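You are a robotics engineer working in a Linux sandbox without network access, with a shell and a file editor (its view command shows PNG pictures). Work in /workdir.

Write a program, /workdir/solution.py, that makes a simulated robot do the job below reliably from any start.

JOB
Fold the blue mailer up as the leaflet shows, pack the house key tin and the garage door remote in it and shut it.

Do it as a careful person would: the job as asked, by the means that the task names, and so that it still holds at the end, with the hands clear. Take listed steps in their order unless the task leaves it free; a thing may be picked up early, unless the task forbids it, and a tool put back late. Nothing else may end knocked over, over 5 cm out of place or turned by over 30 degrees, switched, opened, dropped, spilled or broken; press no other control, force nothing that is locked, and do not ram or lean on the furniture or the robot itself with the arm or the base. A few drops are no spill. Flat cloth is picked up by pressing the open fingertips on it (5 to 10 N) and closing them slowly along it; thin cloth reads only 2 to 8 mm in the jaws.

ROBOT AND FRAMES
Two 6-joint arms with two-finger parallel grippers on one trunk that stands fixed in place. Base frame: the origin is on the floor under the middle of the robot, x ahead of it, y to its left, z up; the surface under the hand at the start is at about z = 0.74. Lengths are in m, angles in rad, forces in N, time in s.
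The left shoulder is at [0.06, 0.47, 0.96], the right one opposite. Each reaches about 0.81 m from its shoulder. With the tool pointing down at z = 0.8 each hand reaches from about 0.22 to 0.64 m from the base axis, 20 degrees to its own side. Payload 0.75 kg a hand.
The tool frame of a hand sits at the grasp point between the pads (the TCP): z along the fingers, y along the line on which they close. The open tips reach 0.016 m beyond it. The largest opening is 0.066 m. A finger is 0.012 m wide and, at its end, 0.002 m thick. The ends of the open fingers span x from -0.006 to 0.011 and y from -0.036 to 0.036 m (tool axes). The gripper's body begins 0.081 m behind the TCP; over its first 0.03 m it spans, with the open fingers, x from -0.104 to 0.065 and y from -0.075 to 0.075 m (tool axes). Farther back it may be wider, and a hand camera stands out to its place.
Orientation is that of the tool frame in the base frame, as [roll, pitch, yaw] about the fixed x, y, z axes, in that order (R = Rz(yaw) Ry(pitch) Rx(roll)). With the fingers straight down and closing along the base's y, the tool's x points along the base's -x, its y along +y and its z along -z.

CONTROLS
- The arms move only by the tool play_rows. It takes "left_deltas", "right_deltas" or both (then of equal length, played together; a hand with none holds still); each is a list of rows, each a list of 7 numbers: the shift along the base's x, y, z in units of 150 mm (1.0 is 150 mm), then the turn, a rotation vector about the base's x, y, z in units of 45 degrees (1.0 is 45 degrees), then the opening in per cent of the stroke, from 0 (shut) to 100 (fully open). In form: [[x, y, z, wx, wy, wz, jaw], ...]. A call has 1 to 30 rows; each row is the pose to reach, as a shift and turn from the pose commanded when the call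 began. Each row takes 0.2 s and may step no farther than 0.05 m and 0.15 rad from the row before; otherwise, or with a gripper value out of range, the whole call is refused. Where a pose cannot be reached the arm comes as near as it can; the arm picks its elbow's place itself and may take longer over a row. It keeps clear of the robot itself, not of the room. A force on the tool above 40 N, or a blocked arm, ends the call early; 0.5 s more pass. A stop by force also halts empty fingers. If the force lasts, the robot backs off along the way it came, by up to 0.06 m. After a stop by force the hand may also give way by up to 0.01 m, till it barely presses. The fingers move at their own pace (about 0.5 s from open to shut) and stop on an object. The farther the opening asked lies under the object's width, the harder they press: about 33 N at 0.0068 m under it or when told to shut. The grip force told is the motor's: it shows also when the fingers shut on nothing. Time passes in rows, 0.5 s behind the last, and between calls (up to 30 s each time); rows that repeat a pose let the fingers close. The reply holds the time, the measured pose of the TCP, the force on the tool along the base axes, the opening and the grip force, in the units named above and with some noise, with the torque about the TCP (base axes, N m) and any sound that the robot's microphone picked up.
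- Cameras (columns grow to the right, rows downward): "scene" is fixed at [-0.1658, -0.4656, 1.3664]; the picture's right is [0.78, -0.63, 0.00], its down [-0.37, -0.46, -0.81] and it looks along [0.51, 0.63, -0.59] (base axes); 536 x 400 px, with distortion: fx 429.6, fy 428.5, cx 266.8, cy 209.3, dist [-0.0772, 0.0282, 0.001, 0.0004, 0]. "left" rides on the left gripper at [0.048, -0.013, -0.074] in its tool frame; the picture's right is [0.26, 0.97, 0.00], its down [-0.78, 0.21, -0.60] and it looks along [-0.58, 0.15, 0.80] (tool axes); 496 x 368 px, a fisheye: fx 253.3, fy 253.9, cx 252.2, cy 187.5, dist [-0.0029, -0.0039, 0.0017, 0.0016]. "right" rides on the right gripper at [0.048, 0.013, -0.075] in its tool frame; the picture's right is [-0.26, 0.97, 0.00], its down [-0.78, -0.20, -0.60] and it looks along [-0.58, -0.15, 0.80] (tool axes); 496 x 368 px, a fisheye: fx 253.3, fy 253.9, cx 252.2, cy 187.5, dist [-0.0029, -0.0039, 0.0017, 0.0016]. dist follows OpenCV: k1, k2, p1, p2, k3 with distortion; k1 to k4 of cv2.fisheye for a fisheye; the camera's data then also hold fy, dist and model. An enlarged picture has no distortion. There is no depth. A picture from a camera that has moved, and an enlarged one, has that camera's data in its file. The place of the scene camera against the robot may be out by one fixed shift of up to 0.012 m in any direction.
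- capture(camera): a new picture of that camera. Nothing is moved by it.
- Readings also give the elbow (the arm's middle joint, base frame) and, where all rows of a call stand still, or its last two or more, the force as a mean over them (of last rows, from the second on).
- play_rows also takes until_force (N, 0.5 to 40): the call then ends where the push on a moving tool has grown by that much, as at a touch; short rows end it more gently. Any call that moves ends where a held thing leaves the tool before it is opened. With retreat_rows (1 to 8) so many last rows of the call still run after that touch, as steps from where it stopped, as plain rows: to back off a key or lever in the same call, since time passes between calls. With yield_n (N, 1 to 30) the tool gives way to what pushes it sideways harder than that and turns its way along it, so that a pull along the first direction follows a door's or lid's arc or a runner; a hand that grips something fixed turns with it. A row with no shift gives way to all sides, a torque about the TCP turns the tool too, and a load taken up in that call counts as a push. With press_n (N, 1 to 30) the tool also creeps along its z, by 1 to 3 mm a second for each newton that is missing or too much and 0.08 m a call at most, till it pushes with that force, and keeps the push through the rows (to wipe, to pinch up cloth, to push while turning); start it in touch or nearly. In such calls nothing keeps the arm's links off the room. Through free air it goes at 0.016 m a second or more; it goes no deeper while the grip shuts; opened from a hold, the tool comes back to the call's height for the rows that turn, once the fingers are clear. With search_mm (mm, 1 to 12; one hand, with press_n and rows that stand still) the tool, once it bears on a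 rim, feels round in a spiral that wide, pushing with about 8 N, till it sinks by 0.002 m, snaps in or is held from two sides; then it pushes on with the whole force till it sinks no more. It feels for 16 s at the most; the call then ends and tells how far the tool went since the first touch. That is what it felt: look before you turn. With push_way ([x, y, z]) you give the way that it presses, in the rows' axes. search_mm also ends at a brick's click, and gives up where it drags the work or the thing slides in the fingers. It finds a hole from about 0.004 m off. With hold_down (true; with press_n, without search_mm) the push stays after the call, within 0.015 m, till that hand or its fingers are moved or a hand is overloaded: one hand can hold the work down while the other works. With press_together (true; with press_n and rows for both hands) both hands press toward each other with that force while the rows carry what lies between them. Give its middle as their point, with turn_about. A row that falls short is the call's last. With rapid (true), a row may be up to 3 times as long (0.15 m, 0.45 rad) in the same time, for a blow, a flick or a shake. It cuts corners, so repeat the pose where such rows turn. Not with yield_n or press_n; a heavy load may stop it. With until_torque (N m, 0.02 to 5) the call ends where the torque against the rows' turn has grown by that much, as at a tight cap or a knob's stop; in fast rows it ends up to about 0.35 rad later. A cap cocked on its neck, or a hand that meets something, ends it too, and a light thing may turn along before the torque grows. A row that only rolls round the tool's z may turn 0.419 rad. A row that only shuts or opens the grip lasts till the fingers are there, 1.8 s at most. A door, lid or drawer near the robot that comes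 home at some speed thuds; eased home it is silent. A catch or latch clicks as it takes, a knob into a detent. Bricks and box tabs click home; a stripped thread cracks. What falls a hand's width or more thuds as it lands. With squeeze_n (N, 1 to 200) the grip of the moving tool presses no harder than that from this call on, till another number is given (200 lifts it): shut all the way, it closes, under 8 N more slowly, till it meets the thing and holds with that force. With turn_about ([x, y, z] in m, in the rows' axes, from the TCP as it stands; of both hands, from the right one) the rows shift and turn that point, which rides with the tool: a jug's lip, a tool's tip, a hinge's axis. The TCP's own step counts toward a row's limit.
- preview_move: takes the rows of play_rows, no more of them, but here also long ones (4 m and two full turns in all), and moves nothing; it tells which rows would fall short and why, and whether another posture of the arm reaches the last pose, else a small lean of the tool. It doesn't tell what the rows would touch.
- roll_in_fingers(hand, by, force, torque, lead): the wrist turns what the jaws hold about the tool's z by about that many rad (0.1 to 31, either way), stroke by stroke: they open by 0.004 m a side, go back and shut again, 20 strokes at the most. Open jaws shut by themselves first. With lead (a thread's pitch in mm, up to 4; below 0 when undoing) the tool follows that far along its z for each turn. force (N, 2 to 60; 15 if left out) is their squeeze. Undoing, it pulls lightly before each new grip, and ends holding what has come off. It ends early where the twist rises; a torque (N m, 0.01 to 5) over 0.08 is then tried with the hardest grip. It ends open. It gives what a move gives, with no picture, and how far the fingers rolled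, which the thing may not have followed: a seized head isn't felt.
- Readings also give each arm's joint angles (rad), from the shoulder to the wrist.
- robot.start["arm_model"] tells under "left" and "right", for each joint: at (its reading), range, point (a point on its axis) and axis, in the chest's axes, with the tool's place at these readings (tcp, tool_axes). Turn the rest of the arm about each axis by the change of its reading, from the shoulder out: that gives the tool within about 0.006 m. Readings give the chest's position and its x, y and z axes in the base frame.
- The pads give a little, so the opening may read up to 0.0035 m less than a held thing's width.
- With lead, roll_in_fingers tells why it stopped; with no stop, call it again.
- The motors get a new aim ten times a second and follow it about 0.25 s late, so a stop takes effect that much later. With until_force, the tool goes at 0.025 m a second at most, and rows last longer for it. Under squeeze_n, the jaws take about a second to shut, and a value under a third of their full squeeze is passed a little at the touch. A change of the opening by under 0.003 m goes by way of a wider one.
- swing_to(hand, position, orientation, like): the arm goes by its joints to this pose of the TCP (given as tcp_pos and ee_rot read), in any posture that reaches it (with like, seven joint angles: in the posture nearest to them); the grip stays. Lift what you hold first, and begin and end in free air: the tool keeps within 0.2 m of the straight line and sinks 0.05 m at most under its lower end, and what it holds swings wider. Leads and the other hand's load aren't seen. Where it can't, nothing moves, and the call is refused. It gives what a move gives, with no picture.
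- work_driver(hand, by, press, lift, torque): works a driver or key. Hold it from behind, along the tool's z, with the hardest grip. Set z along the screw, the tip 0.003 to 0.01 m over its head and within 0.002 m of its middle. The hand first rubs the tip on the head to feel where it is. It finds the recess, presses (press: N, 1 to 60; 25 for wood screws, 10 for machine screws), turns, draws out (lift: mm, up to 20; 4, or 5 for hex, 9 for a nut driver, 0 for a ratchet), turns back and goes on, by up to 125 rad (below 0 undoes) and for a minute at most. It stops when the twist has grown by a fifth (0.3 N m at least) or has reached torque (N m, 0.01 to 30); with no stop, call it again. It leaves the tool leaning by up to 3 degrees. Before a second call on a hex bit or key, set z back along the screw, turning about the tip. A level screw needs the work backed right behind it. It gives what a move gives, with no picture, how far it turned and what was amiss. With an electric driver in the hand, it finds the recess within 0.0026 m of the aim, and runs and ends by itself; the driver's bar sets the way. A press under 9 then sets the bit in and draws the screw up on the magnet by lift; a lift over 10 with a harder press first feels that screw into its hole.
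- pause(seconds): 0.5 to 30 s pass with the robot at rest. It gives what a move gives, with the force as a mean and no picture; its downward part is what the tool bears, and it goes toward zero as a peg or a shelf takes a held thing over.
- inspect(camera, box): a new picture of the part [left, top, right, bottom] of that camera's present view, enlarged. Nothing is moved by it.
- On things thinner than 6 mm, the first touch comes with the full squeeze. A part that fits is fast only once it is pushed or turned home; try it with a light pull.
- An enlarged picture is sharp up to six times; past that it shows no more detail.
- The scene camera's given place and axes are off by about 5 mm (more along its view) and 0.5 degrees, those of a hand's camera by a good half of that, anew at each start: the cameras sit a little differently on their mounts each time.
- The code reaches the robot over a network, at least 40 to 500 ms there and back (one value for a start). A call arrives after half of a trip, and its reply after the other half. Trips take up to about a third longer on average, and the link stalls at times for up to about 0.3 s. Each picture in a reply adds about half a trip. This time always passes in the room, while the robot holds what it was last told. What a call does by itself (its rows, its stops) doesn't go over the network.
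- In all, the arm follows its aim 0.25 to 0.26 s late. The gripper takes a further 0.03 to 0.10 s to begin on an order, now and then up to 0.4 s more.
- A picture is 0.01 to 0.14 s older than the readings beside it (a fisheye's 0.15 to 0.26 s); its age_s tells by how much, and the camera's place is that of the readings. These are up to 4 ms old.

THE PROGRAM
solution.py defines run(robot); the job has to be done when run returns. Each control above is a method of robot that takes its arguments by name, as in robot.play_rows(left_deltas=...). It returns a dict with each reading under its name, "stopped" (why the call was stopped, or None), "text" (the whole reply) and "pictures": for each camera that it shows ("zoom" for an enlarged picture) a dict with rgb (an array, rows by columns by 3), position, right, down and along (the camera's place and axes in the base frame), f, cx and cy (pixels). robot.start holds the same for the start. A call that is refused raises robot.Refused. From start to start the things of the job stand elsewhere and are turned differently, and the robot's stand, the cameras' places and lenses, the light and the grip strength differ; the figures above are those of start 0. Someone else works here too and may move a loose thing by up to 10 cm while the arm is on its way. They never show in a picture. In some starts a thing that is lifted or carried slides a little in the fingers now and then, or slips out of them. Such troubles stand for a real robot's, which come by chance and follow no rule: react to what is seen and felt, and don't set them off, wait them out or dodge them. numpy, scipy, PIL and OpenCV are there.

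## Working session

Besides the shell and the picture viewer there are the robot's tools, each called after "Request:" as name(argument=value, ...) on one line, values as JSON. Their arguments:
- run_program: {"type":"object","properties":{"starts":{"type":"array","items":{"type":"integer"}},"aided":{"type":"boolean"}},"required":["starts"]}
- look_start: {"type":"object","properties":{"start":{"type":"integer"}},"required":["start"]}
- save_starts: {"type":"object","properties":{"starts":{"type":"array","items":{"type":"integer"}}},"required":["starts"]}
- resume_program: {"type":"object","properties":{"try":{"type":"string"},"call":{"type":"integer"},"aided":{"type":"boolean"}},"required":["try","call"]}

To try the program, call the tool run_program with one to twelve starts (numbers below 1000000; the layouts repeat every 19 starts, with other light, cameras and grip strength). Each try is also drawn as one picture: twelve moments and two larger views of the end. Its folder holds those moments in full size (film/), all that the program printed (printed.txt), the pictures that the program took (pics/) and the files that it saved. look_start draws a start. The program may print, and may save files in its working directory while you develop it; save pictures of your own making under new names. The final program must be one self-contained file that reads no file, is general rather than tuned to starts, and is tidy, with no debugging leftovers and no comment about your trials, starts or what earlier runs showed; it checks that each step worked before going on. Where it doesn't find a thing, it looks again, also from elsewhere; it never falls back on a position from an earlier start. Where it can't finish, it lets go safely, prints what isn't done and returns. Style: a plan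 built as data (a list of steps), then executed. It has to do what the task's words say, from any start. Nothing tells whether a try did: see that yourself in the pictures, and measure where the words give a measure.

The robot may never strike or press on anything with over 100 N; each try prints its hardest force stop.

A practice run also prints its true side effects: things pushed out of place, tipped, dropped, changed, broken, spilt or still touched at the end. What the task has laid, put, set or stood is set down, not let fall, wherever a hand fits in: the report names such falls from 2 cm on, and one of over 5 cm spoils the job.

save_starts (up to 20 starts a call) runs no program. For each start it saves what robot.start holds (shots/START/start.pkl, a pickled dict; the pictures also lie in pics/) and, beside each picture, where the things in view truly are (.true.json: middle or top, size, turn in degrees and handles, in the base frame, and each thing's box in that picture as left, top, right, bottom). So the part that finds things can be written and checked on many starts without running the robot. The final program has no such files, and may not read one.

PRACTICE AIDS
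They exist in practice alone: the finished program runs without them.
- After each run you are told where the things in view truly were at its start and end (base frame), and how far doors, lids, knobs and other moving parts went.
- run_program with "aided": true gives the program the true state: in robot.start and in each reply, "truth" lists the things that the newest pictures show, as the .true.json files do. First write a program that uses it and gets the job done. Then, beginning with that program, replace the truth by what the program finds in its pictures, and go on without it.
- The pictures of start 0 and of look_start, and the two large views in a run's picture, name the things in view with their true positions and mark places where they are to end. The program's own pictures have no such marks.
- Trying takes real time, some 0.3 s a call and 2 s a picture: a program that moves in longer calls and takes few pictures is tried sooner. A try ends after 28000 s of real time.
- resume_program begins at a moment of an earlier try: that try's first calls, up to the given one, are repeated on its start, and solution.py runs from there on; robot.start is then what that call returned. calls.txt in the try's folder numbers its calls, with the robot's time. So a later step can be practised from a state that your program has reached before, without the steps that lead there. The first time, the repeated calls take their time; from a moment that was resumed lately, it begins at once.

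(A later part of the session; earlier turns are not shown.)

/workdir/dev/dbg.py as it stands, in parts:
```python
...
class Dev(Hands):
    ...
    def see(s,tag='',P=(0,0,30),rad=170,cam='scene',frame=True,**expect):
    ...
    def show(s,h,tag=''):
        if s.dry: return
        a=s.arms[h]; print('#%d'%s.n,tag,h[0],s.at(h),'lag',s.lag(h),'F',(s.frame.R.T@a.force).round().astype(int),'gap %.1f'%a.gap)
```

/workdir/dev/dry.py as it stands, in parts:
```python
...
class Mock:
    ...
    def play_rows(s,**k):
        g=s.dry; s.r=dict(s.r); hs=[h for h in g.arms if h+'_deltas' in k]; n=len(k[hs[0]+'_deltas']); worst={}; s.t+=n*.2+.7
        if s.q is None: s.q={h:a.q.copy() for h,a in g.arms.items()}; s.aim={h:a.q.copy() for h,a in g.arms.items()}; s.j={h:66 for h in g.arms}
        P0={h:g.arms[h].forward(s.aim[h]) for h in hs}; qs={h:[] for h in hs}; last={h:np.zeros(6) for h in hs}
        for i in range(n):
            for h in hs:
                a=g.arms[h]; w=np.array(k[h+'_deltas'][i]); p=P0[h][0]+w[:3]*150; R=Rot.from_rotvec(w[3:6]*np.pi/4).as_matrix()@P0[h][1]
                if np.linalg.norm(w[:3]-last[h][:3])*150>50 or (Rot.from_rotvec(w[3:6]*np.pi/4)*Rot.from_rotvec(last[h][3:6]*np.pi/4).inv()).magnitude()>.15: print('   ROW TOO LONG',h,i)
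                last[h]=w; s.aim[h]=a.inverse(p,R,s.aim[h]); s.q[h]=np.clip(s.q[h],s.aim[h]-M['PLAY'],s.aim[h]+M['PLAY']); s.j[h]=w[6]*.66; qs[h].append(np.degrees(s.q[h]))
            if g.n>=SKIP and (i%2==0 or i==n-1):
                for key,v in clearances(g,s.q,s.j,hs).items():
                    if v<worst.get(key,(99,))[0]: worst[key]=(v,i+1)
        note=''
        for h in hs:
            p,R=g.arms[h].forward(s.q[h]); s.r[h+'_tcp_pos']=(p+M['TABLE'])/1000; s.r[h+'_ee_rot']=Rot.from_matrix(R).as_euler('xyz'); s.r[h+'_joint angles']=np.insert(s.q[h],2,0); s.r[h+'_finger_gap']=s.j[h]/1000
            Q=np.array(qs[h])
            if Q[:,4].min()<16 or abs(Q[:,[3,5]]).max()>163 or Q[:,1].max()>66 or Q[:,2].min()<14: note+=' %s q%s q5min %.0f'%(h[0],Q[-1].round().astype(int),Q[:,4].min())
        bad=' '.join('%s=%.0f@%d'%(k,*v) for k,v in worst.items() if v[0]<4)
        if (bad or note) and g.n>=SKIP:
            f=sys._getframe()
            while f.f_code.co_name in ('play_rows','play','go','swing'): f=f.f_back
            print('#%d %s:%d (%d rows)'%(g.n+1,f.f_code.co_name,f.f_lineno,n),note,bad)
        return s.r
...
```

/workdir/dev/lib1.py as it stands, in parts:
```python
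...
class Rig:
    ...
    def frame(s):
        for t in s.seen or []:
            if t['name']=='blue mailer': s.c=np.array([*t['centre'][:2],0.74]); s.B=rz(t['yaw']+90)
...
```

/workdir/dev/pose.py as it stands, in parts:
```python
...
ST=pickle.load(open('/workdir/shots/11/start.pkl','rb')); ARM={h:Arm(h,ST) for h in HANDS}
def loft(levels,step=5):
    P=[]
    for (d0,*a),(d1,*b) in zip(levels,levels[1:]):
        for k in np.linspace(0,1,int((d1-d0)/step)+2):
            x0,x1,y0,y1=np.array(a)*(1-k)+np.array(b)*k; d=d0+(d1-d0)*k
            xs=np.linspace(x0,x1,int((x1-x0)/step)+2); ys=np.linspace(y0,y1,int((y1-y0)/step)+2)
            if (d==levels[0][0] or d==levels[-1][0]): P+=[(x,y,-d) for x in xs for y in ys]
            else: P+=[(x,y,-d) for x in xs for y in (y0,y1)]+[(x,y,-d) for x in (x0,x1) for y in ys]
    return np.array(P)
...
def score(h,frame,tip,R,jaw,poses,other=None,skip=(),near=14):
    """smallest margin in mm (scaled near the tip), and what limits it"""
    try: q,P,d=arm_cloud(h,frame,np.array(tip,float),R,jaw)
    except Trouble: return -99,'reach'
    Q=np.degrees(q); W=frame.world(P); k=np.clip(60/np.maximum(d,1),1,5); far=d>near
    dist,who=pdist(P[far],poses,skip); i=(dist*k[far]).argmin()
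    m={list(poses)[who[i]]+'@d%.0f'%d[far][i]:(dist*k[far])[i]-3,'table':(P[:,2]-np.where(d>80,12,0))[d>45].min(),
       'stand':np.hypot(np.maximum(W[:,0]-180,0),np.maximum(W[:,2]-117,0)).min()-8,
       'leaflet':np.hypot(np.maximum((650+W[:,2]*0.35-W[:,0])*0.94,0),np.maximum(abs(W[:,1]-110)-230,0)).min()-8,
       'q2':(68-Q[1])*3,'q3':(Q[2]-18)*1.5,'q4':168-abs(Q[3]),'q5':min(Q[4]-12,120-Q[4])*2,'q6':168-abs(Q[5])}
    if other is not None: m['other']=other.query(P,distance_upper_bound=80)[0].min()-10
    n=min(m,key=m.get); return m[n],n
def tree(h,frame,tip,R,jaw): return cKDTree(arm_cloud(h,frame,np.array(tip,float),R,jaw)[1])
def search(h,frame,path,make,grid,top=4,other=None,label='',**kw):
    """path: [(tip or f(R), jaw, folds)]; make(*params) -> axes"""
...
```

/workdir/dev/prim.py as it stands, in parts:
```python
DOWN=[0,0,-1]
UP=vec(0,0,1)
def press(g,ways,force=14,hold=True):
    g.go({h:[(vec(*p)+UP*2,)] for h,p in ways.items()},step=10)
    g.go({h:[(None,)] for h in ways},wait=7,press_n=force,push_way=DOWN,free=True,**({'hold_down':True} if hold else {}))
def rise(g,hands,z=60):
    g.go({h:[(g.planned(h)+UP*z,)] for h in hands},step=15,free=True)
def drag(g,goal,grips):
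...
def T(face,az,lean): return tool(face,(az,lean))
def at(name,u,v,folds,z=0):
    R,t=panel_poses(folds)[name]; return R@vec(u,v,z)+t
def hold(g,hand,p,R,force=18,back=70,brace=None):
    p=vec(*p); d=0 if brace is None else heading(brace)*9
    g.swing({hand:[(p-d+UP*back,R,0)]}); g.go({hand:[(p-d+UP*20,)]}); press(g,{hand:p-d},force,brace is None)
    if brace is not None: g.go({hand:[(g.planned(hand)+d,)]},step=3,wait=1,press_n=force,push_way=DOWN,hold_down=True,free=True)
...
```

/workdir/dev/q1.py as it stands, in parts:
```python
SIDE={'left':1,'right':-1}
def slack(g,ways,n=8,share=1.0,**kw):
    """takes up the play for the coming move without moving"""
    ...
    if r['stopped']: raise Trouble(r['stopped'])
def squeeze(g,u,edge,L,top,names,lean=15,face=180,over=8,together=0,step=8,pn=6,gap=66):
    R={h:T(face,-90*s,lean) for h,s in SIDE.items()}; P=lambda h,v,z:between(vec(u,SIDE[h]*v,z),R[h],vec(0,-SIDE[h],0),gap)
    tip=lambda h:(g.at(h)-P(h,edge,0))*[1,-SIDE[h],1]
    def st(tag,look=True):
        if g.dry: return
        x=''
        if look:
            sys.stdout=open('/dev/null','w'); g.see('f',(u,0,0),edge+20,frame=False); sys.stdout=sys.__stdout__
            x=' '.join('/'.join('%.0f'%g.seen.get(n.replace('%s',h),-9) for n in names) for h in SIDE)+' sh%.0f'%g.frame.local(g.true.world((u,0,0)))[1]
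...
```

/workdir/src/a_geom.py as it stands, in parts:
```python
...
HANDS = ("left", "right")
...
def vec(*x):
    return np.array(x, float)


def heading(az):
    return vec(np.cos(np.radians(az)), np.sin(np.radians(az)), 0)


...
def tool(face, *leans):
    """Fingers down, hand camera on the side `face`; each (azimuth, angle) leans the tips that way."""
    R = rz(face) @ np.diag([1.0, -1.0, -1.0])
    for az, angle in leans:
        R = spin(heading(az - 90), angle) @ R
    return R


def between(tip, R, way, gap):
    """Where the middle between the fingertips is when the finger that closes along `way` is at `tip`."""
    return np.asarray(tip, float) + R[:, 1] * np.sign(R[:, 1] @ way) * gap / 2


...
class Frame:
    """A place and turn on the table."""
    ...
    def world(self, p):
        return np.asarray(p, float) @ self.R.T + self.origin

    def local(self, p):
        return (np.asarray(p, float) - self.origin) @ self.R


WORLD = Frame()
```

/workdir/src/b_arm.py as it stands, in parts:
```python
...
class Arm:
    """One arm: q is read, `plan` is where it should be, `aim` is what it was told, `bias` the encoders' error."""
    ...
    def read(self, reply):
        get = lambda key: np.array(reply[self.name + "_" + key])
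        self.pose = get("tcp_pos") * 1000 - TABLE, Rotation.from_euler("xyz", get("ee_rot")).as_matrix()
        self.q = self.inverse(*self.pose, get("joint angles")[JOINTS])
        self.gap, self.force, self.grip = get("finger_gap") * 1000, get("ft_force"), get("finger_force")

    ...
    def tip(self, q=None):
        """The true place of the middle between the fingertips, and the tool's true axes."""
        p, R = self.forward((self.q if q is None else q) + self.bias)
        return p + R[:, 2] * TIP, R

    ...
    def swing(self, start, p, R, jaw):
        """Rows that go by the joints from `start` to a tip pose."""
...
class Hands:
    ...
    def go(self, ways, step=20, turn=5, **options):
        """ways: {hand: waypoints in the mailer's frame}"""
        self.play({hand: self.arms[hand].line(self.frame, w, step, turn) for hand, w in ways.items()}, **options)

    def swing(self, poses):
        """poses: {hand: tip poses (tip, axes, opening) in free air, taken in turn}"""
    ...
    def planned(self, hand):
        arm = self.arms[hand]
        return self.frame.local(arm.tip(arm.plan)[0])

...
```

Request:
run_program(starts=[11], aided=true)

```text
start 11: the program ran to its end; ended at 73 s after 44 calls; force stops 0; side effects: none; picture: runs/034_start11/film.png
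truly, at the start (base frame, m): blue mailer middle [0.37, 0.053, 0.741], turned -97.0 degrees; house key tin middle [0.443, 0.358, 0.748], turned 157.0 degrees; blue mailer inside top [0.373, 0.052, 0.743], turned -97.0 degrees; garage door remote middle [0.381, -0.262, 0.748], turned -5.0 degrees; blue mailer right wall top middle [0.353, -0.091, 0.741], turned to -0.0 degrees (shut 90.0, open 0.0); blue mailer right outer wall middle [0.356, -0.059, 0.741], turned to -0.0 degrees (shut 90.0, open 0.0); blue mailer right inner wall middle [0.349, -0.122, 0.741], turned to -0.0 degrees (shut 90.0, open 0.0); blue mailer right front ear middle [0.284, -0.038, 0.741], turned to -0.0 degrees (shut 90.0, open 0.0); blue mailer right back ear middle [0.431, -0.055, 0.741], turned to 0.0 degrees (shut 90.0, open 0.0); blue mailer front wall middle [0.295, 0.062, 0.741], turned to 0.0 degrees (shut 90.0, open 0.0); blue mailer back wall middle [0.445, 0.044, 0.741], turned to -0.0 degrees (shut 90.0, open 0.0); blue mailer right lid wing middle [0.507, -0.057, 0.741], turned to 0.0 degrees (shut 90.0, open 0.0); blue mailer lid middle [0.518, 0.035, 0.741], turned to -0.0 degrees (shut 90.0, open 0.0); blue mailer left front ear middle [0.308, 0.161, 0.741], turned to -0.0 degrees (shut 90.0, open 0.0); blue mailer left outer wall middle [0.383, 0.164, 0.741], turned to -0.0 degrees (shut 90.0, open 0.0); blue mailer left wall top middle [0.387, 0.197, 0.741], turned to -0.0 degrees (shut 90.0, open 0.0)
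truly, at the end (base frame, m): blue mailer middle [0.358, 0.03, 0.742], turned -96.0 degrees; house key tin middle [0.443, 0.358, 0.748], turned 157.0 degrees; blue mailer inside top [0.362, 0.029, 0.743], turned -96.0 degrees; garage door remote middle [0.381, -0.259, 0.748], turned -5.0 degrees; blue mailer left inner wall middle [0.377, 0.205, 0.742], turned to -0.1 degrees (shut 90.0, open 0.0); blue mailer right inner wall middle [0.339, -0.145, 0.742], turned to 0.5 degrees (shut 90.0, open 0.0); blue mailer left wall top middle [0.374, 0.174, 0.742], turned to -0.1 degrees (shut 90.0, open 0.0); blue mailer right wall top middle [0.343, -0.114, 0.742], turned to 0.3 degrees (shut 90.0, open 0.0); blue mailer left outer wall middle [0.37, 0.142, 0.742], turned to 0.2 degrees (shut 90.0, open 0.0); blue mailer right outer wall middle [0.346, -0.082, 0.742], turned to -0.0 degrees (shut 90.0, open 0.0); blue mailer left back ear middle [0.443, 0.121, 0.742], turned to 1.0 degrees (shut 90.0, open 0.0); blue mailer right back ear middle [0.421, -0.077, 0.742], turned to 0.0 degrees (shut 90.0, open 0.0); blue mailer right front ear middle [0.274, -0.062, 0.742], turned to 0.2 degrees (shut 90.0, open 0.0); ball knob middle [0.345, -0.42, 0.757], turned -90.0 degrees; blue mailer left front ear middle [0.296, 0.137, 0.742], turned to 0.1 degrees (shut 90.0, open 0.0); blue mailer left lid wing middle [0.517, 0.106, 0.742], turned to 0.0 degrees (shut 90.0, open 0.0)
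truly, parts that move: blue mailer right wall top turns from 90 (shut) to 0 (open) degrees: -0 at the start, -0 to 9.4 on the way, 0.3 at the end; blue mailer right outer wall turns from 90 (shut) to 0 (open) degrees: -0 at the start, -0 to 10 on the way, -0 at the end; blue mailer right inner wall turns from 90 (shut) to 0 (open) degrees: -0 at the start, -0 to 8.7 on the way, 0.5 at the end; blue mailer right front ear turns from 90 (shut) to 0 (open) degrees: -0 at the start, -0 to 0.2 on the way, 0.2 at the end; blue mailer right back ear turns from 90 (shut) to 0 (open) degrees: 0 at the start, 0 to 0 on the way, 0 at the end; blue mailer front wall turns from 90 (shut) to 0 (open) degrees: 0 at the start, 0 to 0 on the way, -0 at the end; blue mailer back wall turns from 90 (shut) to 0 (open) degrees: -0 at the start, -0 to -0 on the way, 0 at the end; blue mailer right lid wing turns from 90 (shut) to 0 (open) degrees: 0 at the start, 0 to 0.2 on the way, 0.2 at the end
dn -10,-0 F-3,6|-9,1 F-4,5 
in 2,-0 F-2,-0|-1,3 F-3,-0 -0 0 sh-1
sl 2,5 F2,-4|1,11 F3,-3 
k0 6,16 F1,-4|2,15 F0,-3 0 -0 sh-1
#10 03r  @370,52,-7
dn -10,-2 F-2,7|-10,1 F-7,8 
in 10,-2 F-6,3|14,3 F-6,7 -0 -0 sh-12
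sl 11,-1 F-3,-2|14,3 F1,1 
k0 16,5 F1,-2|14,4 F2,-3 1 -0 sh-17
k1 17,11 F1,-3|15,12 F2,-2 1 0 sh-17
k2 20,16 F1,-4|17,18 F1,-3 1 0 sh-17
k3 24,22 F-0,-3|19,24 F-0,-4 1 0 sh-17
k4 29,29 F-1,-3|25,32 F0,-3 1 0 sh-17
#28 10r  @363,34,-6
dn -12,-2 F-0,5|-11,3 F-1,6 
in 1,-2 F-7,6|-2,1 F-11,9 -0/-0/-0 0/0/-0 sh-3
sl 1,-1 F-4,-1|-1,3 F-3,-4 
k0 1,11 F-3,-4|-0,17 F-2,-3 3/3/3 4/4/4 sh-2
k1 5,24 F-3,-4|1,28 F-2,-3 6/7/6 6/7/7 sh-3
k2 8,35 F-2,-2|5,39 F-3,-4 8/9/9 10/9/9 sh-3
k3 15,46 F1,-3|8,51 F0,-2 0/-0/-0 -0/0/0 sh-5
#44 16r  @358,30,-6
```

```bash
cd /workdir
python3 - <<'E'
s=open('dev/q1.py').read()
i=s.index('def squeeze')
open('dev/prim.py','a').write(s[:i])
E
cat > dev/q2.py <<'E'
def peel(g,hand,e,way,R,L,top,names,gap=66,over=10,pn=6,want=12,step=7):
    e=vec(e[0],e[1],0); mid=lambda p:between(p,R,way,gap); f0=g.frame; tip=lambda:g.at(hand)-mid(e)
    push=lambda:-(g.frame.R.T@g.arms[hand].force)@way if not g.dry else want
    def st(tag,look=False):
        if g.dry: return ''
        t=tip(); x=''
        if look:
            sys.stdout=open('/dev/null','w'); g.see('f',e*.5,200,frame=False); sys.stdout=sys.__stdout__
            x=' '+'/'.join('%.0f'%g.seen.get(n,-9) for n in names)+' sh%.0f'%(f0.local(g.true.world(e))-e).dot(way)
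        return '%s %.0f,%.0f F%.0f,%.0f%s; '%(tag,t@way,t[2],push(),g.arms[hand].force[2],x)
    g.swing({hand:[(mid(e-way*10)+UP*50,R,gap)]})
    g.go({hand:[(mid(e-way*10)+UP*z,) for z in (10,5,1)]},step=15)
    g.go({hand:[(None,)]},wait=7,press_n=pn,push_way=DOWN,free=True); s=st('dn')
    z=z0=tip()[2]
    try:
        g.go({hand:[(mid(e+way*over)+UP*z,)]},step=2,wait=1,press_n=pn,push_way=DOWN); s+=st('in')
        slack(g,{hand:UP*10},10); s+=st('sl')
        for k in range(12):
            h=tip()[2]-z0
            if h>top or (k>2 and push()<2): break
            over+=np.clip((want-push())*.6,-2,4)
            z+=step; h+=step if h>1 else 3; g.go({hand:[(mid(e+way*(over+L-np.sqrt(L**2-min(h,.85*L)**2)))+UP*z,)]},step=1.5,lead=0); s+=st('',1)
    finally: print(s)
    g.go({hand:[(g.planned(hand)-way*(over+35),),(g.planned(hand)-way*(over+35)+UP*50,)]},free=True,step=8)
def run(robot):
    g=Dev(robot); S=lambda h:[h+' outer',h+' top',h+' inner']
    for holder,p,Rh,hand,e,az,R,L,top,names,kw in (
        ('right',(15,-10,3),T(-90,90,25),'left',(-104.3,25),0,tool(90,(0,14),(-90,15)),58,32,['front'],dict(gap=45,over=12,want=13)),
        ('right',(10,40,3),T(180,90,15),'left',(20,204),-90,T(180,-90,18),85,55,S('left'),dict(want=9,step=9)),
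        ('left',(10,-40,3),T(180,-90,15),'right',(20,-204),90,T(180,90,25),85,55,S('right'),dict(want=9,step=9))):
        try:
            hold(g,holder,p,Rh,20); g.see('h'); peel(g,hand,e,heading(az),R,L,top,names,**kw)
        except Trouble as t: print('TROUBLE',t); rise(g,[hand])
        g.see('r'); rise(g,[holder],100)
E
./mk dev/prim.py dev/q2.py; python3 dev/dry.py
```

```text
#5 peel:432 (16 rows)  l.bar/stand=2@16
#6 peel:433 (5 rows)  l q[ 61  27 118  -9  11 -24] q5min 11 l.bar/stand=-8@5
#7 peel:434 (8 rows)  l q[ 61  27 118  -9  11 -24] q5min 11 l.bar/stand=-8@1
#8 peel:437 (13 rows)  l q[ 58  29 114  -5  13 -31] q5min 11 l.bar/stand=-6@1
#9 slack:420 (10 rows)  l q[ 58  29 114  -5  13 -31] q5min 13 
#10 peel:443 (5 rows)  l q[ 58  28 114  -4  14 -31] q5min 13 
#11 peel:443 (5 rows)  l q[ 58  27 114  -4  15 -32] q5min 14 
#12 peel:443 (5 rows)  l q[ 58  26 114  -3  16 -33] q5min 15 l.bar/r.d405=2@5
#13 peel:443 (6 rows)  l.bar/r.d405=-2@6
#14 peel:443 (6 rows)  l.bar/r.d405=-7@6

#15 peel:445 (13 rows)  l.bar/stand=-8@7 l.bar/r.d405=-3@1
#17 hold:387 (15 rows)  l.bar/r.bar=-0@9 l.bar/r.cube=3@15
#18 hold:387 (3 rows)  r q[57 68 29  9 70 63] q5min 70 
TROUBLE the right hand cannot reach [385.  91.  14.] (joints [57. 69. 29.  9. 69. 63.])Traceback (most recent call last):
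  File "/workdir/dev/dry.py", line 83, in <module>
    m=Mock(); M['run'](m); print('time %.0f s, %d calls'%(m.t,m.dry.n))
              ~~~~~~~~^^^
  File "/workdir/solution.py", line 455, in run
    g.see('r'); rise(g,[holder],100)
                ~~~~^^^^^^^^^^^^^^^^
  File "/workdir/solution.py", line 369, in rise
    g.go({h:[(g.planned(h)+UP*z,)] for h in hands},step=15,free=True)
    ~~~~^^^^^^^^^^^^^^^^^^^^^^^^^^^^^^^^^^^^^^^^^^^^^^^^^^^^^^^^^^^^^
  File "/workdir/solution.py", line 282, in go
    self.play({hand: self.arms[hand].line(self.frame, w, step, turn) for hand, w in ways.items()}, **options)
                     ~~~~~~~~~~~~~~~~~~~~^^^^^^^^^^^^^^^^^^^^^^^^^^^
  File "/workdir/solution.py", line 220, in line
    q = self.solve(p + (p1 - p) * k, rodrigues(w * k) @ R, q)
  File "/workdir/solution.py", line 205, in solve
    raise Trouble("the %s hand cannot reach %s (joints %s)" % (self.name, p.round(), np.degrees(q).round()))
<run_path>.Trouble: the right hand cannot reach [385.  91. 123.] (joints [57. 62. 24.  9. 82. 65.])
```

```bash
cd /workdir; python3 - <<'E'
s=open('dev/q2.py').read()
i=s.index('def run(robot)')
s=s[:i]+'''def run(robot):
    g=Dev(robot); S=lambda h:[h+' outer',h+' top',h+' inner']
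    for holder,p,Rh,hand,e,az,R,L,top,names,kw in (
        ('right',(10,-40,3),T(180,70,15),'left',(20,204),-90,T(180,-90,18),85,55,S('left'),dict(want=9,step=9)),
        ('left',(10,40,3),T(180,-70,15),'right',(20,-204),90,T(180,90,25),85,55,S('right'),dict(want=9,step=9)),
        ('right',(22,0,3),T(-90,140,30),'left',(-104.3,25),0,tool(-90,(0,15),(90,-10)),58,32,['front'],dict(gap=45,over=10,want=13))):
        if names==['front']:
            drag(g,Frame(351,13,-50),{'left':((-10,70,3),T(180,-90,20)),'right':((10,-70,3),T(180,90,20))})
            if g.dry: g.frame=Frame(355,25,-45)
        try:
            hold(g,holder,p,Rh,20); g.see('h'); peel(g,hand,e,heading(az),R,L,top,names,**kw)
        except Trouble as t: print('TROUBLE',t); rise(g,[hand])
        g.see('r'); rise(g,[holder],80)
'''
open('dev/q2.py','w').write(s)
E
./mk dev/prim.py dev/q2.py; python3 dev/dry.py
```

```text
#19 hold:387 (6 rows)  l.bar/r.bar=-7@6
#20 hold:387 (3 rows)  l.bar/r.bar=-5@1

#43 hold:387 (17 rows)  l.d405/r.d405=-6@17
#44 hold:387 (3 rows)  l.bar/r.d405=2@3 l.d405/r.d405=-7@1 l.wrist/r.d405=-1@3
#45 press:366 (2 rows)  l.d405/r.d405=-4@1 l.wrist/r.d405=2@1
#46 press:367 (8 rows)  l.d405/r.d405=-1@1
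#47 peel:432 (16 rows)  l.d405/r.d405=0@1

time 127 s, 58 calls
```

```bash
cd /workdir; cat >> dev/prim.py <<'E'
def park(g,hands=HANDS):
    f=g.frame; g.frame=WORLD
    g.swing({h:[(vec(350,240*SIDE[h],170),T(180,-45*SIDE[h],15),g.arms[h].jaw)] for h in hands}); g.frame=f
E
sed -i "s/            hold(g,holder,p,Rh,20)/            park(g,[hand]); hold(g,holder,p,Rh,20)/" dev/q2.py
./mk dev/prim.py dev/q2.py; python3 dev/dry.py
```

```text
time 132 s, 61 calls
```

Request:
run_program(starts=[11], aided=true)

```text
start 11: the program ran to its end; ended at 121 s after 70 calls; force stops 1, the hardest at 40 N; side effects: none; picture: runs/035_start11/film.png
truly, at the start (base frame, m): blue mailer middle [0.37, 0.053, 0.741], turned -97.0 degrees; house key tin middle [0.443, 0.358, 0.748], turned 157.0 degrees; blue mailer inside top [0.373, 0.052, 0.743], turned -97.0 degrees; garage door remote middle [0.381, -0.262, 0.748], turned -5.0 degrees; blue mailer right wall top middle [0.353, -0.091, 0.741], turned to -0.0 degrees (shut 90.0, open 0.0); blue mailer right outer wall middle [0.356, -0.059, 0.741], turned to -0.0 degrees (shut 90.0, open 0.0); blue mailer right inner wall middle [0.349, -0.122, 0.741], turned to -0.0 degrees (shut 90.0, open 0.0); blue mailer right front ear middle [0.284, -0.038, 0.741], turned to -0.0 degrees (shut 90.0, open 0.0); blue mailer right back ear middle [0.431, -0.055, 0.741], turned to 0.0 degrees (shut 90.0, open 0.0); blue mailer front wall middle [0.295, 0.062, 0.741], turned to 0.0 degrees (shut 90.0, open 0.0); blue mailer back wall middle [0.445, 0.044, 0.741], turned to -0.0 degrees (shut 90.0, open 0.0); blue mailer right lid wing middle [0.507, -0.057, 0.741], turned to 0.0 degrees (shut 90.0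, open 0.0); blue mailer lid middle [0.518, 0.035, 0.741], turned to -0.0 degrees (shut 90.0, open 0.0); blue mailer left front ear middle [0.308, 0.161, 0.741], turned to -0.0 degrees (shut 90.0, open 0.0); blue mailer left outer wall middle [0.383, 0.164, 0.741], turned to -0.0 degrees (shut 90.0, open 0.0); blue mailer left wall top middle [0.387, 0.197, 0.741], turned to -0.0 degrees (shut 90.0, open 0.0)
truly, at the end (base frame, m): blue mailer middle [0.363, 0.023, 0.742], turned -133.0 degrees; house key tin middle [0.443, 0.358, 0.748], turned 157.0 degrees; blue mailer inside top [0.365, 0.02, 0.743], turned -133.0 degrees; garage door remote middle [0.381, -0.262, 0.748], turned -5.0 degrees; blue mailer front wall middle [0.308, 0.075, 0.742], turned to 0.1 degrees (shut 90.0, open 0.0); blue mailer left front ear middle [0.377, 0.147, 0.742], turned to 0.1 degrees (shut 90.0, open 0.0); blue mailer back wall middle [0.418, -0.029, 0.742], turned to 0.1 degrees (shut 90.0, open 0.0); blue mailer left outer wall middle [0.44, 0.105, 0.742], turned to 0.1 degrees (shut 90.0, open 0.0); blue mailer right back ear middle [0.348, -0.1, 0.742], turned to 0.1 degrees (shut 90.0, open 0.0); blue mailer right outer wall middle [0.285, -0.059, 0.742], turned to 0.7 degrees (shut 90.0, open 0.0); blue mailer left back ear middle [0.485, 0.045, 0.742], turned to 0.3 degrees (shut 90.0, open 0.0); blue mailer right front ear middle [0.24, 0.001, 0.742], turned to 0.1 degrees (shut 90.0, open 0.0); blue mailer lid middle [0.471, -0.079, 0.742], turned to -0.1 degrees (shut 90.0, open 0.0); blue mailer left wall top middle [0.462, 0.129, 0.742], turned to 3.7 degrees (shut 90.0, open 0.0); blue mailer right wall top middle [0.263, -0.082, 0.742], turned to -0.9 degrees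 (shut 90.0, open 0.0); blue mailer right lid wing middle [0.407, -0.147, 0.742], turned to 0.2 degrees (shut 90.0, open 0.0)
truly, parts that move: blue mailer right wall top turns from 90 (shut) to 0 (open) degrees: -0 at the start, -1.6 to 14.5 on the way, -0.9 at the end; blue mailer right outer wall turns from 90 (shut) to 0 (open) degrees: -0 at the start, -0 to 3.3 on the way, 0.7 at the end; blue mailer right inner wall turns from 90 (shut) to 0 (open) degrees: -0 at the start, -0.5 to 36.6 on the way, 15.2 at the end; blue mailer right front ear turns from 90 (shut) to 0 (open) degrees: -0 at the start, -0 to 0.1 on the way, 0.1 at the end; blue mailer right back ear turns from 90 (shut) to 0 (open) degrees: 0 at the start, 0 to 0.1 on the way, 0.1 at the end; blue mailer front wall turns from 90 (shut) to 0 (open) degrees: 0 at the start, 0 to 0.2 on the way, 0.1 at the end; blue mailer back wall turns from 90 (shut) to 0 (open) degrees: -0 at the start, -0 to 0.2 on the way, 0.1 at the end; blue mailer right lid wing turns from 90 (shut) to 0 (open) degrees: 0 at the start, 0 to 0.2 on the way, 0.2 at the end
#6 01h  @373,58,-7
dn -12,-3 F-1,6; in -2,-4 F15,13; sl -1,-3 F11,-1;  -1,2 F9,-2 4/-1/-1 sh0;  0,12 F8,-2 -0/8/8 sh0;  3,21 F8,-0 -0/12/13 sh0;  12,31 F4,-2 1/17/22 sh0;  22,39 F2,-2 11/16/20 sh0; 
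#23 07r LI=7 LO=0 LT=4 @376,59,-8
#30 08h  @376,50,-7
dn -9,-0 F3,4; in -0,-1 F17,11; sl 1,-0 F12,-0;  0,4 F7,-3 3/-0/-0 sh-1;  1,14 F6,-4 3/4/4 sh-1;  5,24 F7,-2 -0/12/13 sh-1;  11,34 F7,-0 -0/14/23 sh-1;  20,44 F6,1 -0/14/37 sh-1;  32,53 F1,-3 0/-2/15 sh-1; 
#49 15r  @378,49,-7
#57 16drag  @354,14,-42
#63 17h  @358,23,-42
dn -10,-1 F3,6; 
TROUBLE stopped in row 10 (right hand): the force on the tool passed its limit at 40 N (the readings are from after the stop); the commanded pose is now the measured one
#69 18r  @363,24,-43
```

```bash
cd /workdir
python3 - <<'E'
p=open('dev/prim.py').read()
i=p.index('def peel'); j=p.index("SIDE={")
q=open('dev/q2.py').read()
open('dev/prim.py','w').write(p[:i]+p[j:]+q[:q.index('def run(robot)')])
E
cat > dev/walls.py <<'E'
S1=Frame(355,25,-45)
def front(g):
    park(g,['left']); hold(g,'right',(22,10,3),T(-90,90,28),20); g.see('h')
    V=30
    for k in range(3):
        try: peel(g,'left',(-104.3,V),heading(0),tool(-90,(0,15),(90,-10)),58,30,['front'],gap=45,over=10,want=13)
        except Trouble as t: print('TROUBLE',t); rise(g,['left']); press(g,{'right':g.at('right')},20)
        g.see('r',front=14)
        if g.folds['front']>8: break
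    assert g.folds['front']>8
    V=40; R=tool(-110,(0,26),(90,-30)); c=lambda a,r=46:at('front',-46.5-r,V,{'front':a},-2)
    g.go({'left':[(vec(-125,V,50),tool(-90,(0,10),(90,-20)),0),(vec(-120,V,20),R,0),(vec(-116,V,4),)]},step=10); g.show('left','low')
    g.go({'left':[(vec(-97,V,4),)]},step=4); g.show('left','under')
    g.go({'left':[(c(a),) for a in (20,35,50,65,80,95,110,125,138)]},step=8); g.show('left','138'); g.see('f',frame=False,front=138)
    g.go({'left':[(None,)]},wait=22,press_n=12,free=True); g.show('left','pressed'); g.see('f',frame=False)
    g.go({'left':[(c(a),) for a in (120,100,80,60)]},free=True,step=12); g.see('r',front=78)
    for k in range(1):
        g.go({'left':[(c(a),) for a in (80,100,120,138)]},step=14)
        g.go({'left':[(None,)]},wait=10,press_n=12,free=True)
        g.go({'left':[(c(a),) for a in (120,100,80,60)]},free=True,step=14); g.see('r',front=78)
    g.go({'left':[(vec(-110,V,120),)]}); rise(g,['right'],90)
def back(g):
    g.swing({'left':[(vec(-60,160,160),T(90,-90,20),0),(vec(0,120,90),T(90,-90,42),0)],'right':[(vec(150,-60,140),T(-90,120,25),66)]})
    hold(g,'left',(-4,72,3),T(90,-90,42),back=50); g.see('h')
    V=38
    for k in range(3):
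        try: peel(g,'right',(246,V),heading(180),tool(-90,(180,15),(90,14)),110,58,['back','lid','flap'],want=9,step=9)
        except Trouble as t: print('TROUBLE',t); rise(g,['right']); press(g,{'left':g.at('left')},20)
        g.see('r',(150,0,30),back=2,lid=8,flap=6)
        f=dict(g.folds); ez=at('flap',221,-67,f); print('edge',ez)
        if ez[2]>10: break
    assert ez[2]>10
    z=max(4,ez[2]-16); B=lambda az,lean:T(az+150,az,lean)
    g.go({'right':[(vec(280,-60,110),)]}); g.swing({'right':[(vec(ez[0],-105,z+45),B(98,52),0)]})
    g.go({'right':[(vec(ez[0],-85,z),),(vec(ez[0],-54,z),)]},step=8); g.see('u',(150,0,30),frame=False)
    for part in (((11,8,116,-54,100,62),(16,12,112,-54,105,74),(25,18,95,-52,125,86)),((35,22,72,-48,147,86),(48,20,40,-35,152,82)),((62,14,12,-15,155,74),(80,12,-6,10,155,64)),((100,12,-10,35,152,54),(113,12,-10,35,155,48)),((138,12,-10,35,160,38),)):
        w=[]
        if part[0][0]==138: g.go({'left':[(vec(-10,84,18),),(vec(-10,190,100),)]},free=True)
        for b,l,s,v,az,lean in part:
            f={'back':b,'lid':l,'flap':6}; w.append((at('flap' if s>90 else 'lid' if s>0 else 'back',104.4+s,v,f,-3),B(az,lean)))
        if g.dry: g.folds.update(f); g.folds['back']=160
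        g.go({'right':w},step=10); g.show('right','b%d'%b); g.see('b',(80,0,60),frame=False,**f)
    c=lambda a:at('back',94,35,{'back':a},-3)
    g.go({'right':[(None,)]},wait=22,press_n=12,free=True,push_way=list(g.frame.R@vec(-.3,0,-1))); g.see('b',(80,0,60),frame=False)
    g.go({'right':[(c(a),B(155,lean)) for a,lean in ((120,45),(100,54),(80,64))]+[(c(80)+vec(30,-10,0),)]},free=True,step=12); g.see('r',back=78)
    g.go({'right':[(vec(170,-80,100),B(140,55))]}); g.see('e')
def walls(g):
    drag(g,Frame(351,18,-52),{'left':((-10,70,3),T(180,-90,20)),'right':((10,-70,3),T(180,90,20))})
    if g.dry: g.frame=S1
    front(g); back(g)
E
echo 'def run(robot): walls(Dev(robot))' > dev/x.py
./mk dev/prim.py dev/walls.py dev/x.py; python3 dev/dry.py
```

```text
#21 peel:425 (6 rows)  l.bar/r.d405=1@6

#24 front:440 (5 rows)  l.finger/front=2@5
#25 front:441 (18 rows)  l.finger/front=2@1 l.bar/r.d405=-6@17
#26 front:442 (23 rows)  l.finger/front=2@1 l.bar/r.d405=-5@1
#27 front:443 (8 rows)  l.bar/r.d405=-7@1
#28 front:445 (8 rows)  l.finger/front=2@3 l.bar/r.d405=-7@7
#29 front:446 (11 rows)  l.bar/r.d405=-5@1
#30 front:447 (8 rows)  l.finger/front=2@5 l.bar/r.d405=-7@1

edge [219. -67.  25.]
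#54 back:462 (11 rows)  r.finger/flap=2@11
#59 back:465 (8 rows)  l.finger/LW=2@1
time 153 s, 63 calls
```

```bash
cd /workdir; ls dev/walls.py dev/x.py; sed -i "s/hold(g,'right',(22,10,3),T(-90,90,28),20)/hold(g,'right',(22,5,3),T(-160,90,32),20)/" dev/walls.py; ./mk dev/prim.py dev/walls.py dev/x.py; python3 dev/dry.py
```

```text
dev/walls.py
dev/x.py
#21 peel:425 (6 rows)  l.finger/r.bar=2@6

#24 front:440 (5 rows)  l.finger/front=2@5
#25 front:441 (18 rows)  l.finger/front=2@1
#26 front:442 (23 rows)  l.finger/front=2@1
#28 front:445 (8 rows)  l.finger/front=2@3
#30 front:447 (8 rows)  l.finger/front=2@5

edge [219. -67.  25.]
#54 back:462 (11 rows)  r.finger/flap=2@11
#59 back:465 (8 rows)  l.finger/LW=2@1
time 150 s, 63 calls
```

Request:
run_program(starts=[11], aided=true)

```text
start 11: the program crashed; ended at 64 s after 37 calls; force stops 3, the hardest at 40 N; side effects: keybox is still touched; picture: runs/036_start11/film.png
truly, at the start (base frame, m): blue mailer middle [0.37, 0.053, 0.741], turned -97.0 degrees; house key tin middle [0.443, 0.358, 0.748], turned 157.0 degrees; blue mailer inside top [0.373, 0.052, 0.743], turned -97.0 degrees; garage door remote middle [0.381, -0.262, 0.748], turned -5.0 degrees; blue mailer right wall top middle [0.353, -0.091, 0.741], turned to -0.0 degrees (shut 90.0, open 0.0); blue mailer right outer wall middle [0.356, -0.059, 0.741], turned to -0.0 degrees (shut 90.0, open 0.0); blue mailer right inner wall middle [0.349, -0.122, 0.741], turned to -0.0 degrees (shut 90.0, open 0.0); blue mailer right front ear middle [0.284, -0.038, 0.741], turned to -0.0 degrees (shut 90.0, open 0.0); blue mailer right back ear middle [0.431, -0.055, 0.741], turned to 0.0 degrees (shut 90.0, open 0.0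); blue mailer front wall middle [0.295, 0.062, 0.741], turned to 0.0 degrees (shut 90.0, open 0.0); blue mailer back wall middle [0.445, 0.044, 0.741], turned to -0.0 degrees (shut 90.0, open 0.0); blue mailer right lid wing middle [0.507, -0.057, 0.741], turned to 0.0 degrees (shut 90.0, open 0.0); blue mailer lid middle [0.518, 0.035, 0.741], turned to -0.0 degrees (shut 90.0, open 0.0); blue mailer left front ear middle [0.308, 0.161, 0.741], turned to -0.0 degrees (shut 90.0, open 0.0); blue mailer left outer wall middle [0.383, 0.164, 0.741], turned to -0.0 degrees (shut 90.0, open 0.0); blue mailer left wall top middle [0.387, 0.197, 0.741], turned to -0.0 degrees (shut 90.0, open 0.0)
truly, at the end (base frame, m): blue mailer middle [0.397, 0.076, 0.741], turned -130.0 degrees; house key tin middle [0.443, 0.358, 0.748], turned 157.0 degrees; blue mailer inside top [0.4, 0.073, 0.743], turned -130.0 degrees; garage door remote middle [0.381, -0.262, 0.748], turned -5.0 degrees; blue mailer back wall middle [0.455, 0.027, 0.742], turned to 0.1 degrees (shut 90.0, open 0.0); blue mailer front wall middle [0.34, 0.124, 0.742], turned to 0.2 degrees (shut 90.0, open 0.0); blue mailer left back ear middle [0.518, 0.105, 0.742], turned to 0.4 degrees (shut 90.0, open 0.0); blue mailer left outer wall middle [0.47, 0.162, 0.742], turned to 0.3 degrees (shut 90.0, open 0.0); blue mailer left front ear middle [0.405, 0.2, 0.742], turned to 0.4 degrees (shut 90.0, open 0.0); blue mailer right back ear middle [0.39, -0.048, 0.742], turned to 0.1 degrees (shut 90.0, open 0.0); blue mailer right outer wall middle [0.325, -0.01, 0.742], turned to 0.1 degrees (shut 90.0, open 0.0); blue mailer lid middle [0.512, -0.02, 0.742], turned to -0.0 degrees (shut 90.0, open 0.0);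 blue mailer right front ear middle [0.276, 0.047, 0.742], turned to 0.1 degrees (shut 90.0, open 0.0); blue mailer left wall top middle [0.491, 0.187, 0.742], turned to -0.1 degrees (shut 90.0, open 0.0); blue mailer right wall top middle [0.304, -0.035, 0.742], turned to -0.1 degrees (shut 90.0, open 0.0); blue mailer left lid wing middle [0.571, 0.051, 0.742], turned to 0.2 degrees (shut 90.0, open 0.0)
truly, parts that move: blue mailer right wall top turns from 90 (shut) to 0 (open) degrees: -0 at the start, -0.1 to -0 on the way, -0.1 at the end; blue mailer right outer wall turns from 90 (shut) to 0 (open) degrees: -0 at the start, -0 to 0.9 on the way, 0.1 at the end; blue mailer right inner wall turns from 90 (shut) to 0 (open) degrees: -0 at the start, -0 to -0 on the way, -0 at the end; blue mailer right front ear turns from 90 (shut) to 0 (open) degrees: -0 at the start, -0 to 0.1 on the way, 0.1 at the end; blue mailer right back ear turns from 90 (shut) to 0 (open) degrees: 0 at the start, 0 to 0.1 on the way, 0.1 at the end; blue mailer front wall turns from 90 (shut) to 0 (open) degrees: 0 at the start, 0 to 0.2 on the way, 0.2 at the end; blue mailer back wall turns from 90 (shut) to 0 (open) degrees: -0 at the start, -0 to 0.2 on the way, 0.1 at the end; blue mailer right lid wing turns from 90 (shut) to 0 (open) degrees: 0 at the start, 0 to 0.4 on the way, 0.4 at the end
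#7 01drag  @353,30,-36
#13 02h  @359,39,-36
dn -9,-1 F1,2; 
TROUBLE stopped in row 9 (right hand): the force on the tool passed its limit at 40 N (the readings are from after the stop); the commanded pose is now the measured one
#21 03r  @369,50,-37
dn -12,-1 F-2,2; 
TROUBLE stopped in row 11 (right hand): the force on the tool passed its limit at 40 N (the readings are from after the stop); the commanded pose is now the measured one
#29 04r  @383,62,-39
dn -13,-1 F-2,4; 
TROUBLE stopped in row 10 (right hand): the force on the tool passed its limit at 40 N (the readings are from after the stop); the commanded pose is now the measured one
#37 05r  @397,76,-40
Traceback (most recent call last):
  File "solution.py", line 478, in run
    def run(robot): walls(Dev(robot))
                    ~~~~~^^^^^^^^^^^^
  File "solution.py", line 477, in walls
    front(g); back(g)
    ~~~~~^^^
  File "solution.py", line 437, in front
    assert g.folds['front']>8
           ^^^^^^^^^^^^^^^^^^
AssertionError
```

```bash
cd /workdir; cat > dev/lg.py <<'E'
import sys,json,pickle,numpy as np
exec(open('/workdir/src/a_geom.py').read()); exec(open('/workdir/src/b_arm.py').read())
np.set_printoptions(precision=1,suppress=True,linewidth=200)
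ST=pickle.load(open('/workdir/shots/11/start.pkl','rb')); A={h:Arm(h,ST) for h in HANDS}
CAL11={'left':[-0.04,0.91,-0.52,-1.98,3.4,0.28],'right':[1.18,0,0.44,-2.45,-1.6,-0.14]}
for h in HANDS: A[h].bias=np.radians(CAL11[h])
run,a,b=sys.argv[1],int(sys.argv[2]),int(sys.argv[3]); hs=sys.argv[4:] or HANDS
import glob
for l in open(glob.glob('/workdir/runs/%s*/log.txt'%run)[0]):
    d=json.loads(l)
    if a<=d['n']<=b: print(d['n'],''.join(h[0] for h in d['hands']),*['%s %s F%s'%(h[0],A[h].tip(np.array(d[h][2]))[0],np.round(d[h][3]).astype(int)) for h in hs],{k:v for k,v in (d['opt'] or {}).items() if k!='push_way'} or '')
E
python3 dev/lg.py 036 10 20; python3 dev/lg.py 035 4 11 right; python3 dev/lg.py 035 60 67 right; grep -A3 '^#12 ' runs/036_start11/texts.txt | cut -c1-400; grep -A25 '^#17 ' runs/036_start11/texts.txt | cut -c1-300 | head -30
```

```text
10 r l [354.9 239.1 181.5] F[ 3 -3  0] r [371.3  20.3  23.6] F[-1 -3  1] 
11 r l [354.8 239.2 181.6] F[ 3 -3  0] r [372.   22.    7.2] F[-1 -3  2] 
12 r l [354.8 239.3 181.7] F[ 2 -2 -1] r [377.   31.6   4.8] F[ -5 -10  19] {'press_n': 20, 'hold_down': True}
14 l l [300.2 119.5  54.7] F[-2  2  2] r [377.8  33.    4.6] F[ -5 -10  20] 
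15 l l [303.  119.4   6.7] F[-1  2  2] r [377.9  33.3   4.6] F[ -5 -10  21] 
16 l l [303.6 119.3   5. ] F[-1  0  2] r [378.3  33.9   4.5] F[ -5 -10  21] {'press_n': 6}
17 l l [309.3 115.8   4.2] F[1 0 2] r [380.5  37.5   9.1] F[2 1 5] {'press_n': 6}
18 l l [308.7 117.2  61.8] F[ 0  0 -3] r [380.2  37.    8.6] F[1 1 0] 
19 r l [308.7 117.4  62.6] F[ 1  0 -4] r [379.3  36.4   9.6] F[-3 -3  0] 
20 r l [308.9 116.4  63.5] F[ 0 -1 -2] r [386.9  49.1   5.3] F[ -6 -10  20] {'press_n': 20, 'hold_down': True}
4 r r [373.4   9.8   3.9] F[-2 -2  6] 
5 r r [376.5  13.7   3.5] F[-6 -8 20] {'press_n': 20, 'hold_down': True}
7 l r [376.9  14.2   3.5] F[-7 -9 21] 
8 l r [376.8  14.4   3.5] F[ -7 -10  21] 
9 l r [377.1  14.7   3.4] F[ -6 -10  23] {'press_n': 6}
10 l r [377.5  14.9   3.3] F[ -7 -10  21] {'press_n': 6}
11  r [378.   14.5   3.5] F[-4 -6 23] 
60 r r [370.2  -1.9  23.2] F[ 0 -1  2] 
61 r r [371.3  -1.    5.9] F[-3 -5  4] 
62 r r [375.9   7.2   5.3] F[-7 -9 20] {'press_n': 20, 'hold_down': True}
64 l r [376.2   7.7   5.3] F[-7 -9 20] 
65 l r [376.1   8.    5.3] F[-6 -9 21] 
66 l r [376.4   8.5   5.2] F[-6 -8 20] {'press_n': 6}
67 l r [379.6   8.6   5.5] F[ 0 -3  6] {'press_n': 6}
#12 t: 23.5
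left_tcp_pos: [0.355, 0.2324, 0.9437]
left_ee_rot: [-2.911, 0.249, -3.101]
left_ft_force: [1.7, -1.5, -1.2]
#17 t: 33.3
left_tcp_pos: [0.3134, 0.1108, 0.7679]
left_ee_rot: [-2.845, -0.169, -2.173]
left_ft_force: [0.7, -0.5, 1.7]
left_moment: [-0.02, 0.0, 0.01]
left_finger_gap: 0.0456
left_finger_force: 0.1
left_joint angles: [0.93, 0.492, 0.0, 2.007, 0.194, 0.312, 1.749]
left_elbow: [0.179, 0.3123, 1.1945]
right_tcp_pos: [0.3834, 0.0223, 0.7613]
right_ee_rot: [2.541, 0.141, 2.761]
right_ft_force: [2.0, 1.4, 4.8]
right_moment: [-0.04, 0.06, 0.02]
right_finger_gap: 0.0135
right_finger_force: 0.0
right_joint angles: [0.99, 0.787, 0.0, 1.536, -0.003, 0.204, 1.328]
right_elbow: [0.1968, -0.2548, 1.1299]
left joints allow a turn about the tool's z of: [4.712, -1.222]
chest position: [-0.0001, -0.0001, 0.9599]
chest axes: [[1.0, 0.0, 0.0001], [0.0, 1.0, 0.0], [-0.0001, 0.0, 1.0]]
stops so far: 1, the hardest at 40 N
stopped in row 9 (right hand): the force on the tool passed its limit at 40 N (the readings are from after the stop); the commanded pose is now the measured one
#18 t: 34.8
left_tcp_pos: [0.3111, 0.1115, 0.8253]
left_ee_rot: [-2.852, -0.173, -2.173]
left_ft_force: [0.1, 0.2, -3.1]
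```

```bash
cd /workdir
grep -h 'right_joint\|right_finger_gap' runs/035_start11/texts.txt | sed -n '95,112p' | tr '\n' ' ' | cut -c1-900; echo
sed -i "s/'q5':min(Q\[4\]-12,120-Q\[4\])\*2/'q5':min(Q[4]-Q5,120-Q[4])*2/; s/^def loft/Q5=24\ndef loft/" dev/pose.py
sed -i "s/if Q\[:,4\].min()<16 or/if Q[:,4].min()<(27 if k.get('press_n') else 16) or/" dev/dry.py
cat > /tmp/s.py <<'E'
exec(open('/workdir/dev/pose.py').read())
F=Frame(370,0,-30); V=30
e=lambda a:at('front',-104.3,V,{'front':a},1.5); c=lambda a,r=46:at('front',-46.5-r,40,{'front':a},-2)
peel=[(lambda R,p=p:between(p,R,heading(0),45),45,{'front':a}) for p,a in ((e(0)-vec(10,0,0),0),(e(35),35))]
r=search('left',F,peel,lambda f,l,s:tool(f,(0,l),(90,s)),[(-90,90),(12,16,20),(-15,-8,0,8)],label='peel')
stroke=[(vec(-116,40,4),0,{'front':12})]+[(c(a),0,{'front':a}) for a in (20,60,100,138)]
r2=search('left',F,stroke,lambda f,l,s:tool(f,(0,l),(90,s)),[(-130,-110,-90,70,90,110),(20,28,36),(-40,-30,-20)],label='stroke',top=6)
Rp=tool(r[0][1][0],(0,r[0][1][1]),(90,r[0][1][2])); Rs=tool(r2[0][1][0],(0,r2[0][1][1]),(90,r2[0][1][2]))
O=[tree('left',F,between(e(35),Rp,heading(0),45),Rp,45),tree('left',F,c(100),Rs,0),tree('left',F,c(138),Rs,0)]
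for p in ((22,5,3),(25,-10,3)): search('right',F,[(p,0,{'front':a}) for a in (35,100,138)],T,[range(-180,180,30),range(90,200,20),(10,18,26,34)],other=O,label=str(p))
E
python3 /tmp/s.py
```

```text
right_finger_gap: 0.0 right_joint angles: [0.81, 0.838, 0.0, 1.401, 0.77, 0.7, -0.531] right_finger_gap: 0.0 right_joint angles: [0.81, 0.838, 0.0, 1.4, 0.77, 0.7, -0.532] right_finger_gap: 0.0 right_joint angles: [0.806, 0.84, 0.0, 1.398, 0.771, 0.691, -0.532] right_finger_gap: 0.0 right_joint angles: [0.808, 0.84, 0.0, 1.398, 0.771, 0.693, -0.532] right_finger_gap: 0.0 right_joint angles: [0.806, 0.686, 0.0, 1.37, 0.637, 0.85, -0.36] 

peel (-90, 12, 0) 20 q5#0; (90, 12, 0) 17 stand#0; (-90, 12, 8) 14 stand#0; (-90, 16, 0) 11 q5#0
stroke (-130, 20, -40) -3 front@d19#1; (-110, 20, -40) -3 front@d19#1; (-110, 28, -40) -3 front@d19#1; (110, 20, -40) -3 front@d19#1; (90, 20, -40) -5 q6#0; (110, 28, -40) -5 q6#0
(22, 5, 3) (120, 150, 26) 29 base@d19#0; (150, 150, 26) 25 other#0; (120, 130, 26) 22 front@d44#2; (120, 150, 18) 22 front@d38#2
(25, -10, 3) (120, 170, 26) 29 q2#0; (150, 170, 26) 29 q2#0; (120, 150, 26) 29 base@d19#0; (150, 150, 26) 28 front@d44#2
```

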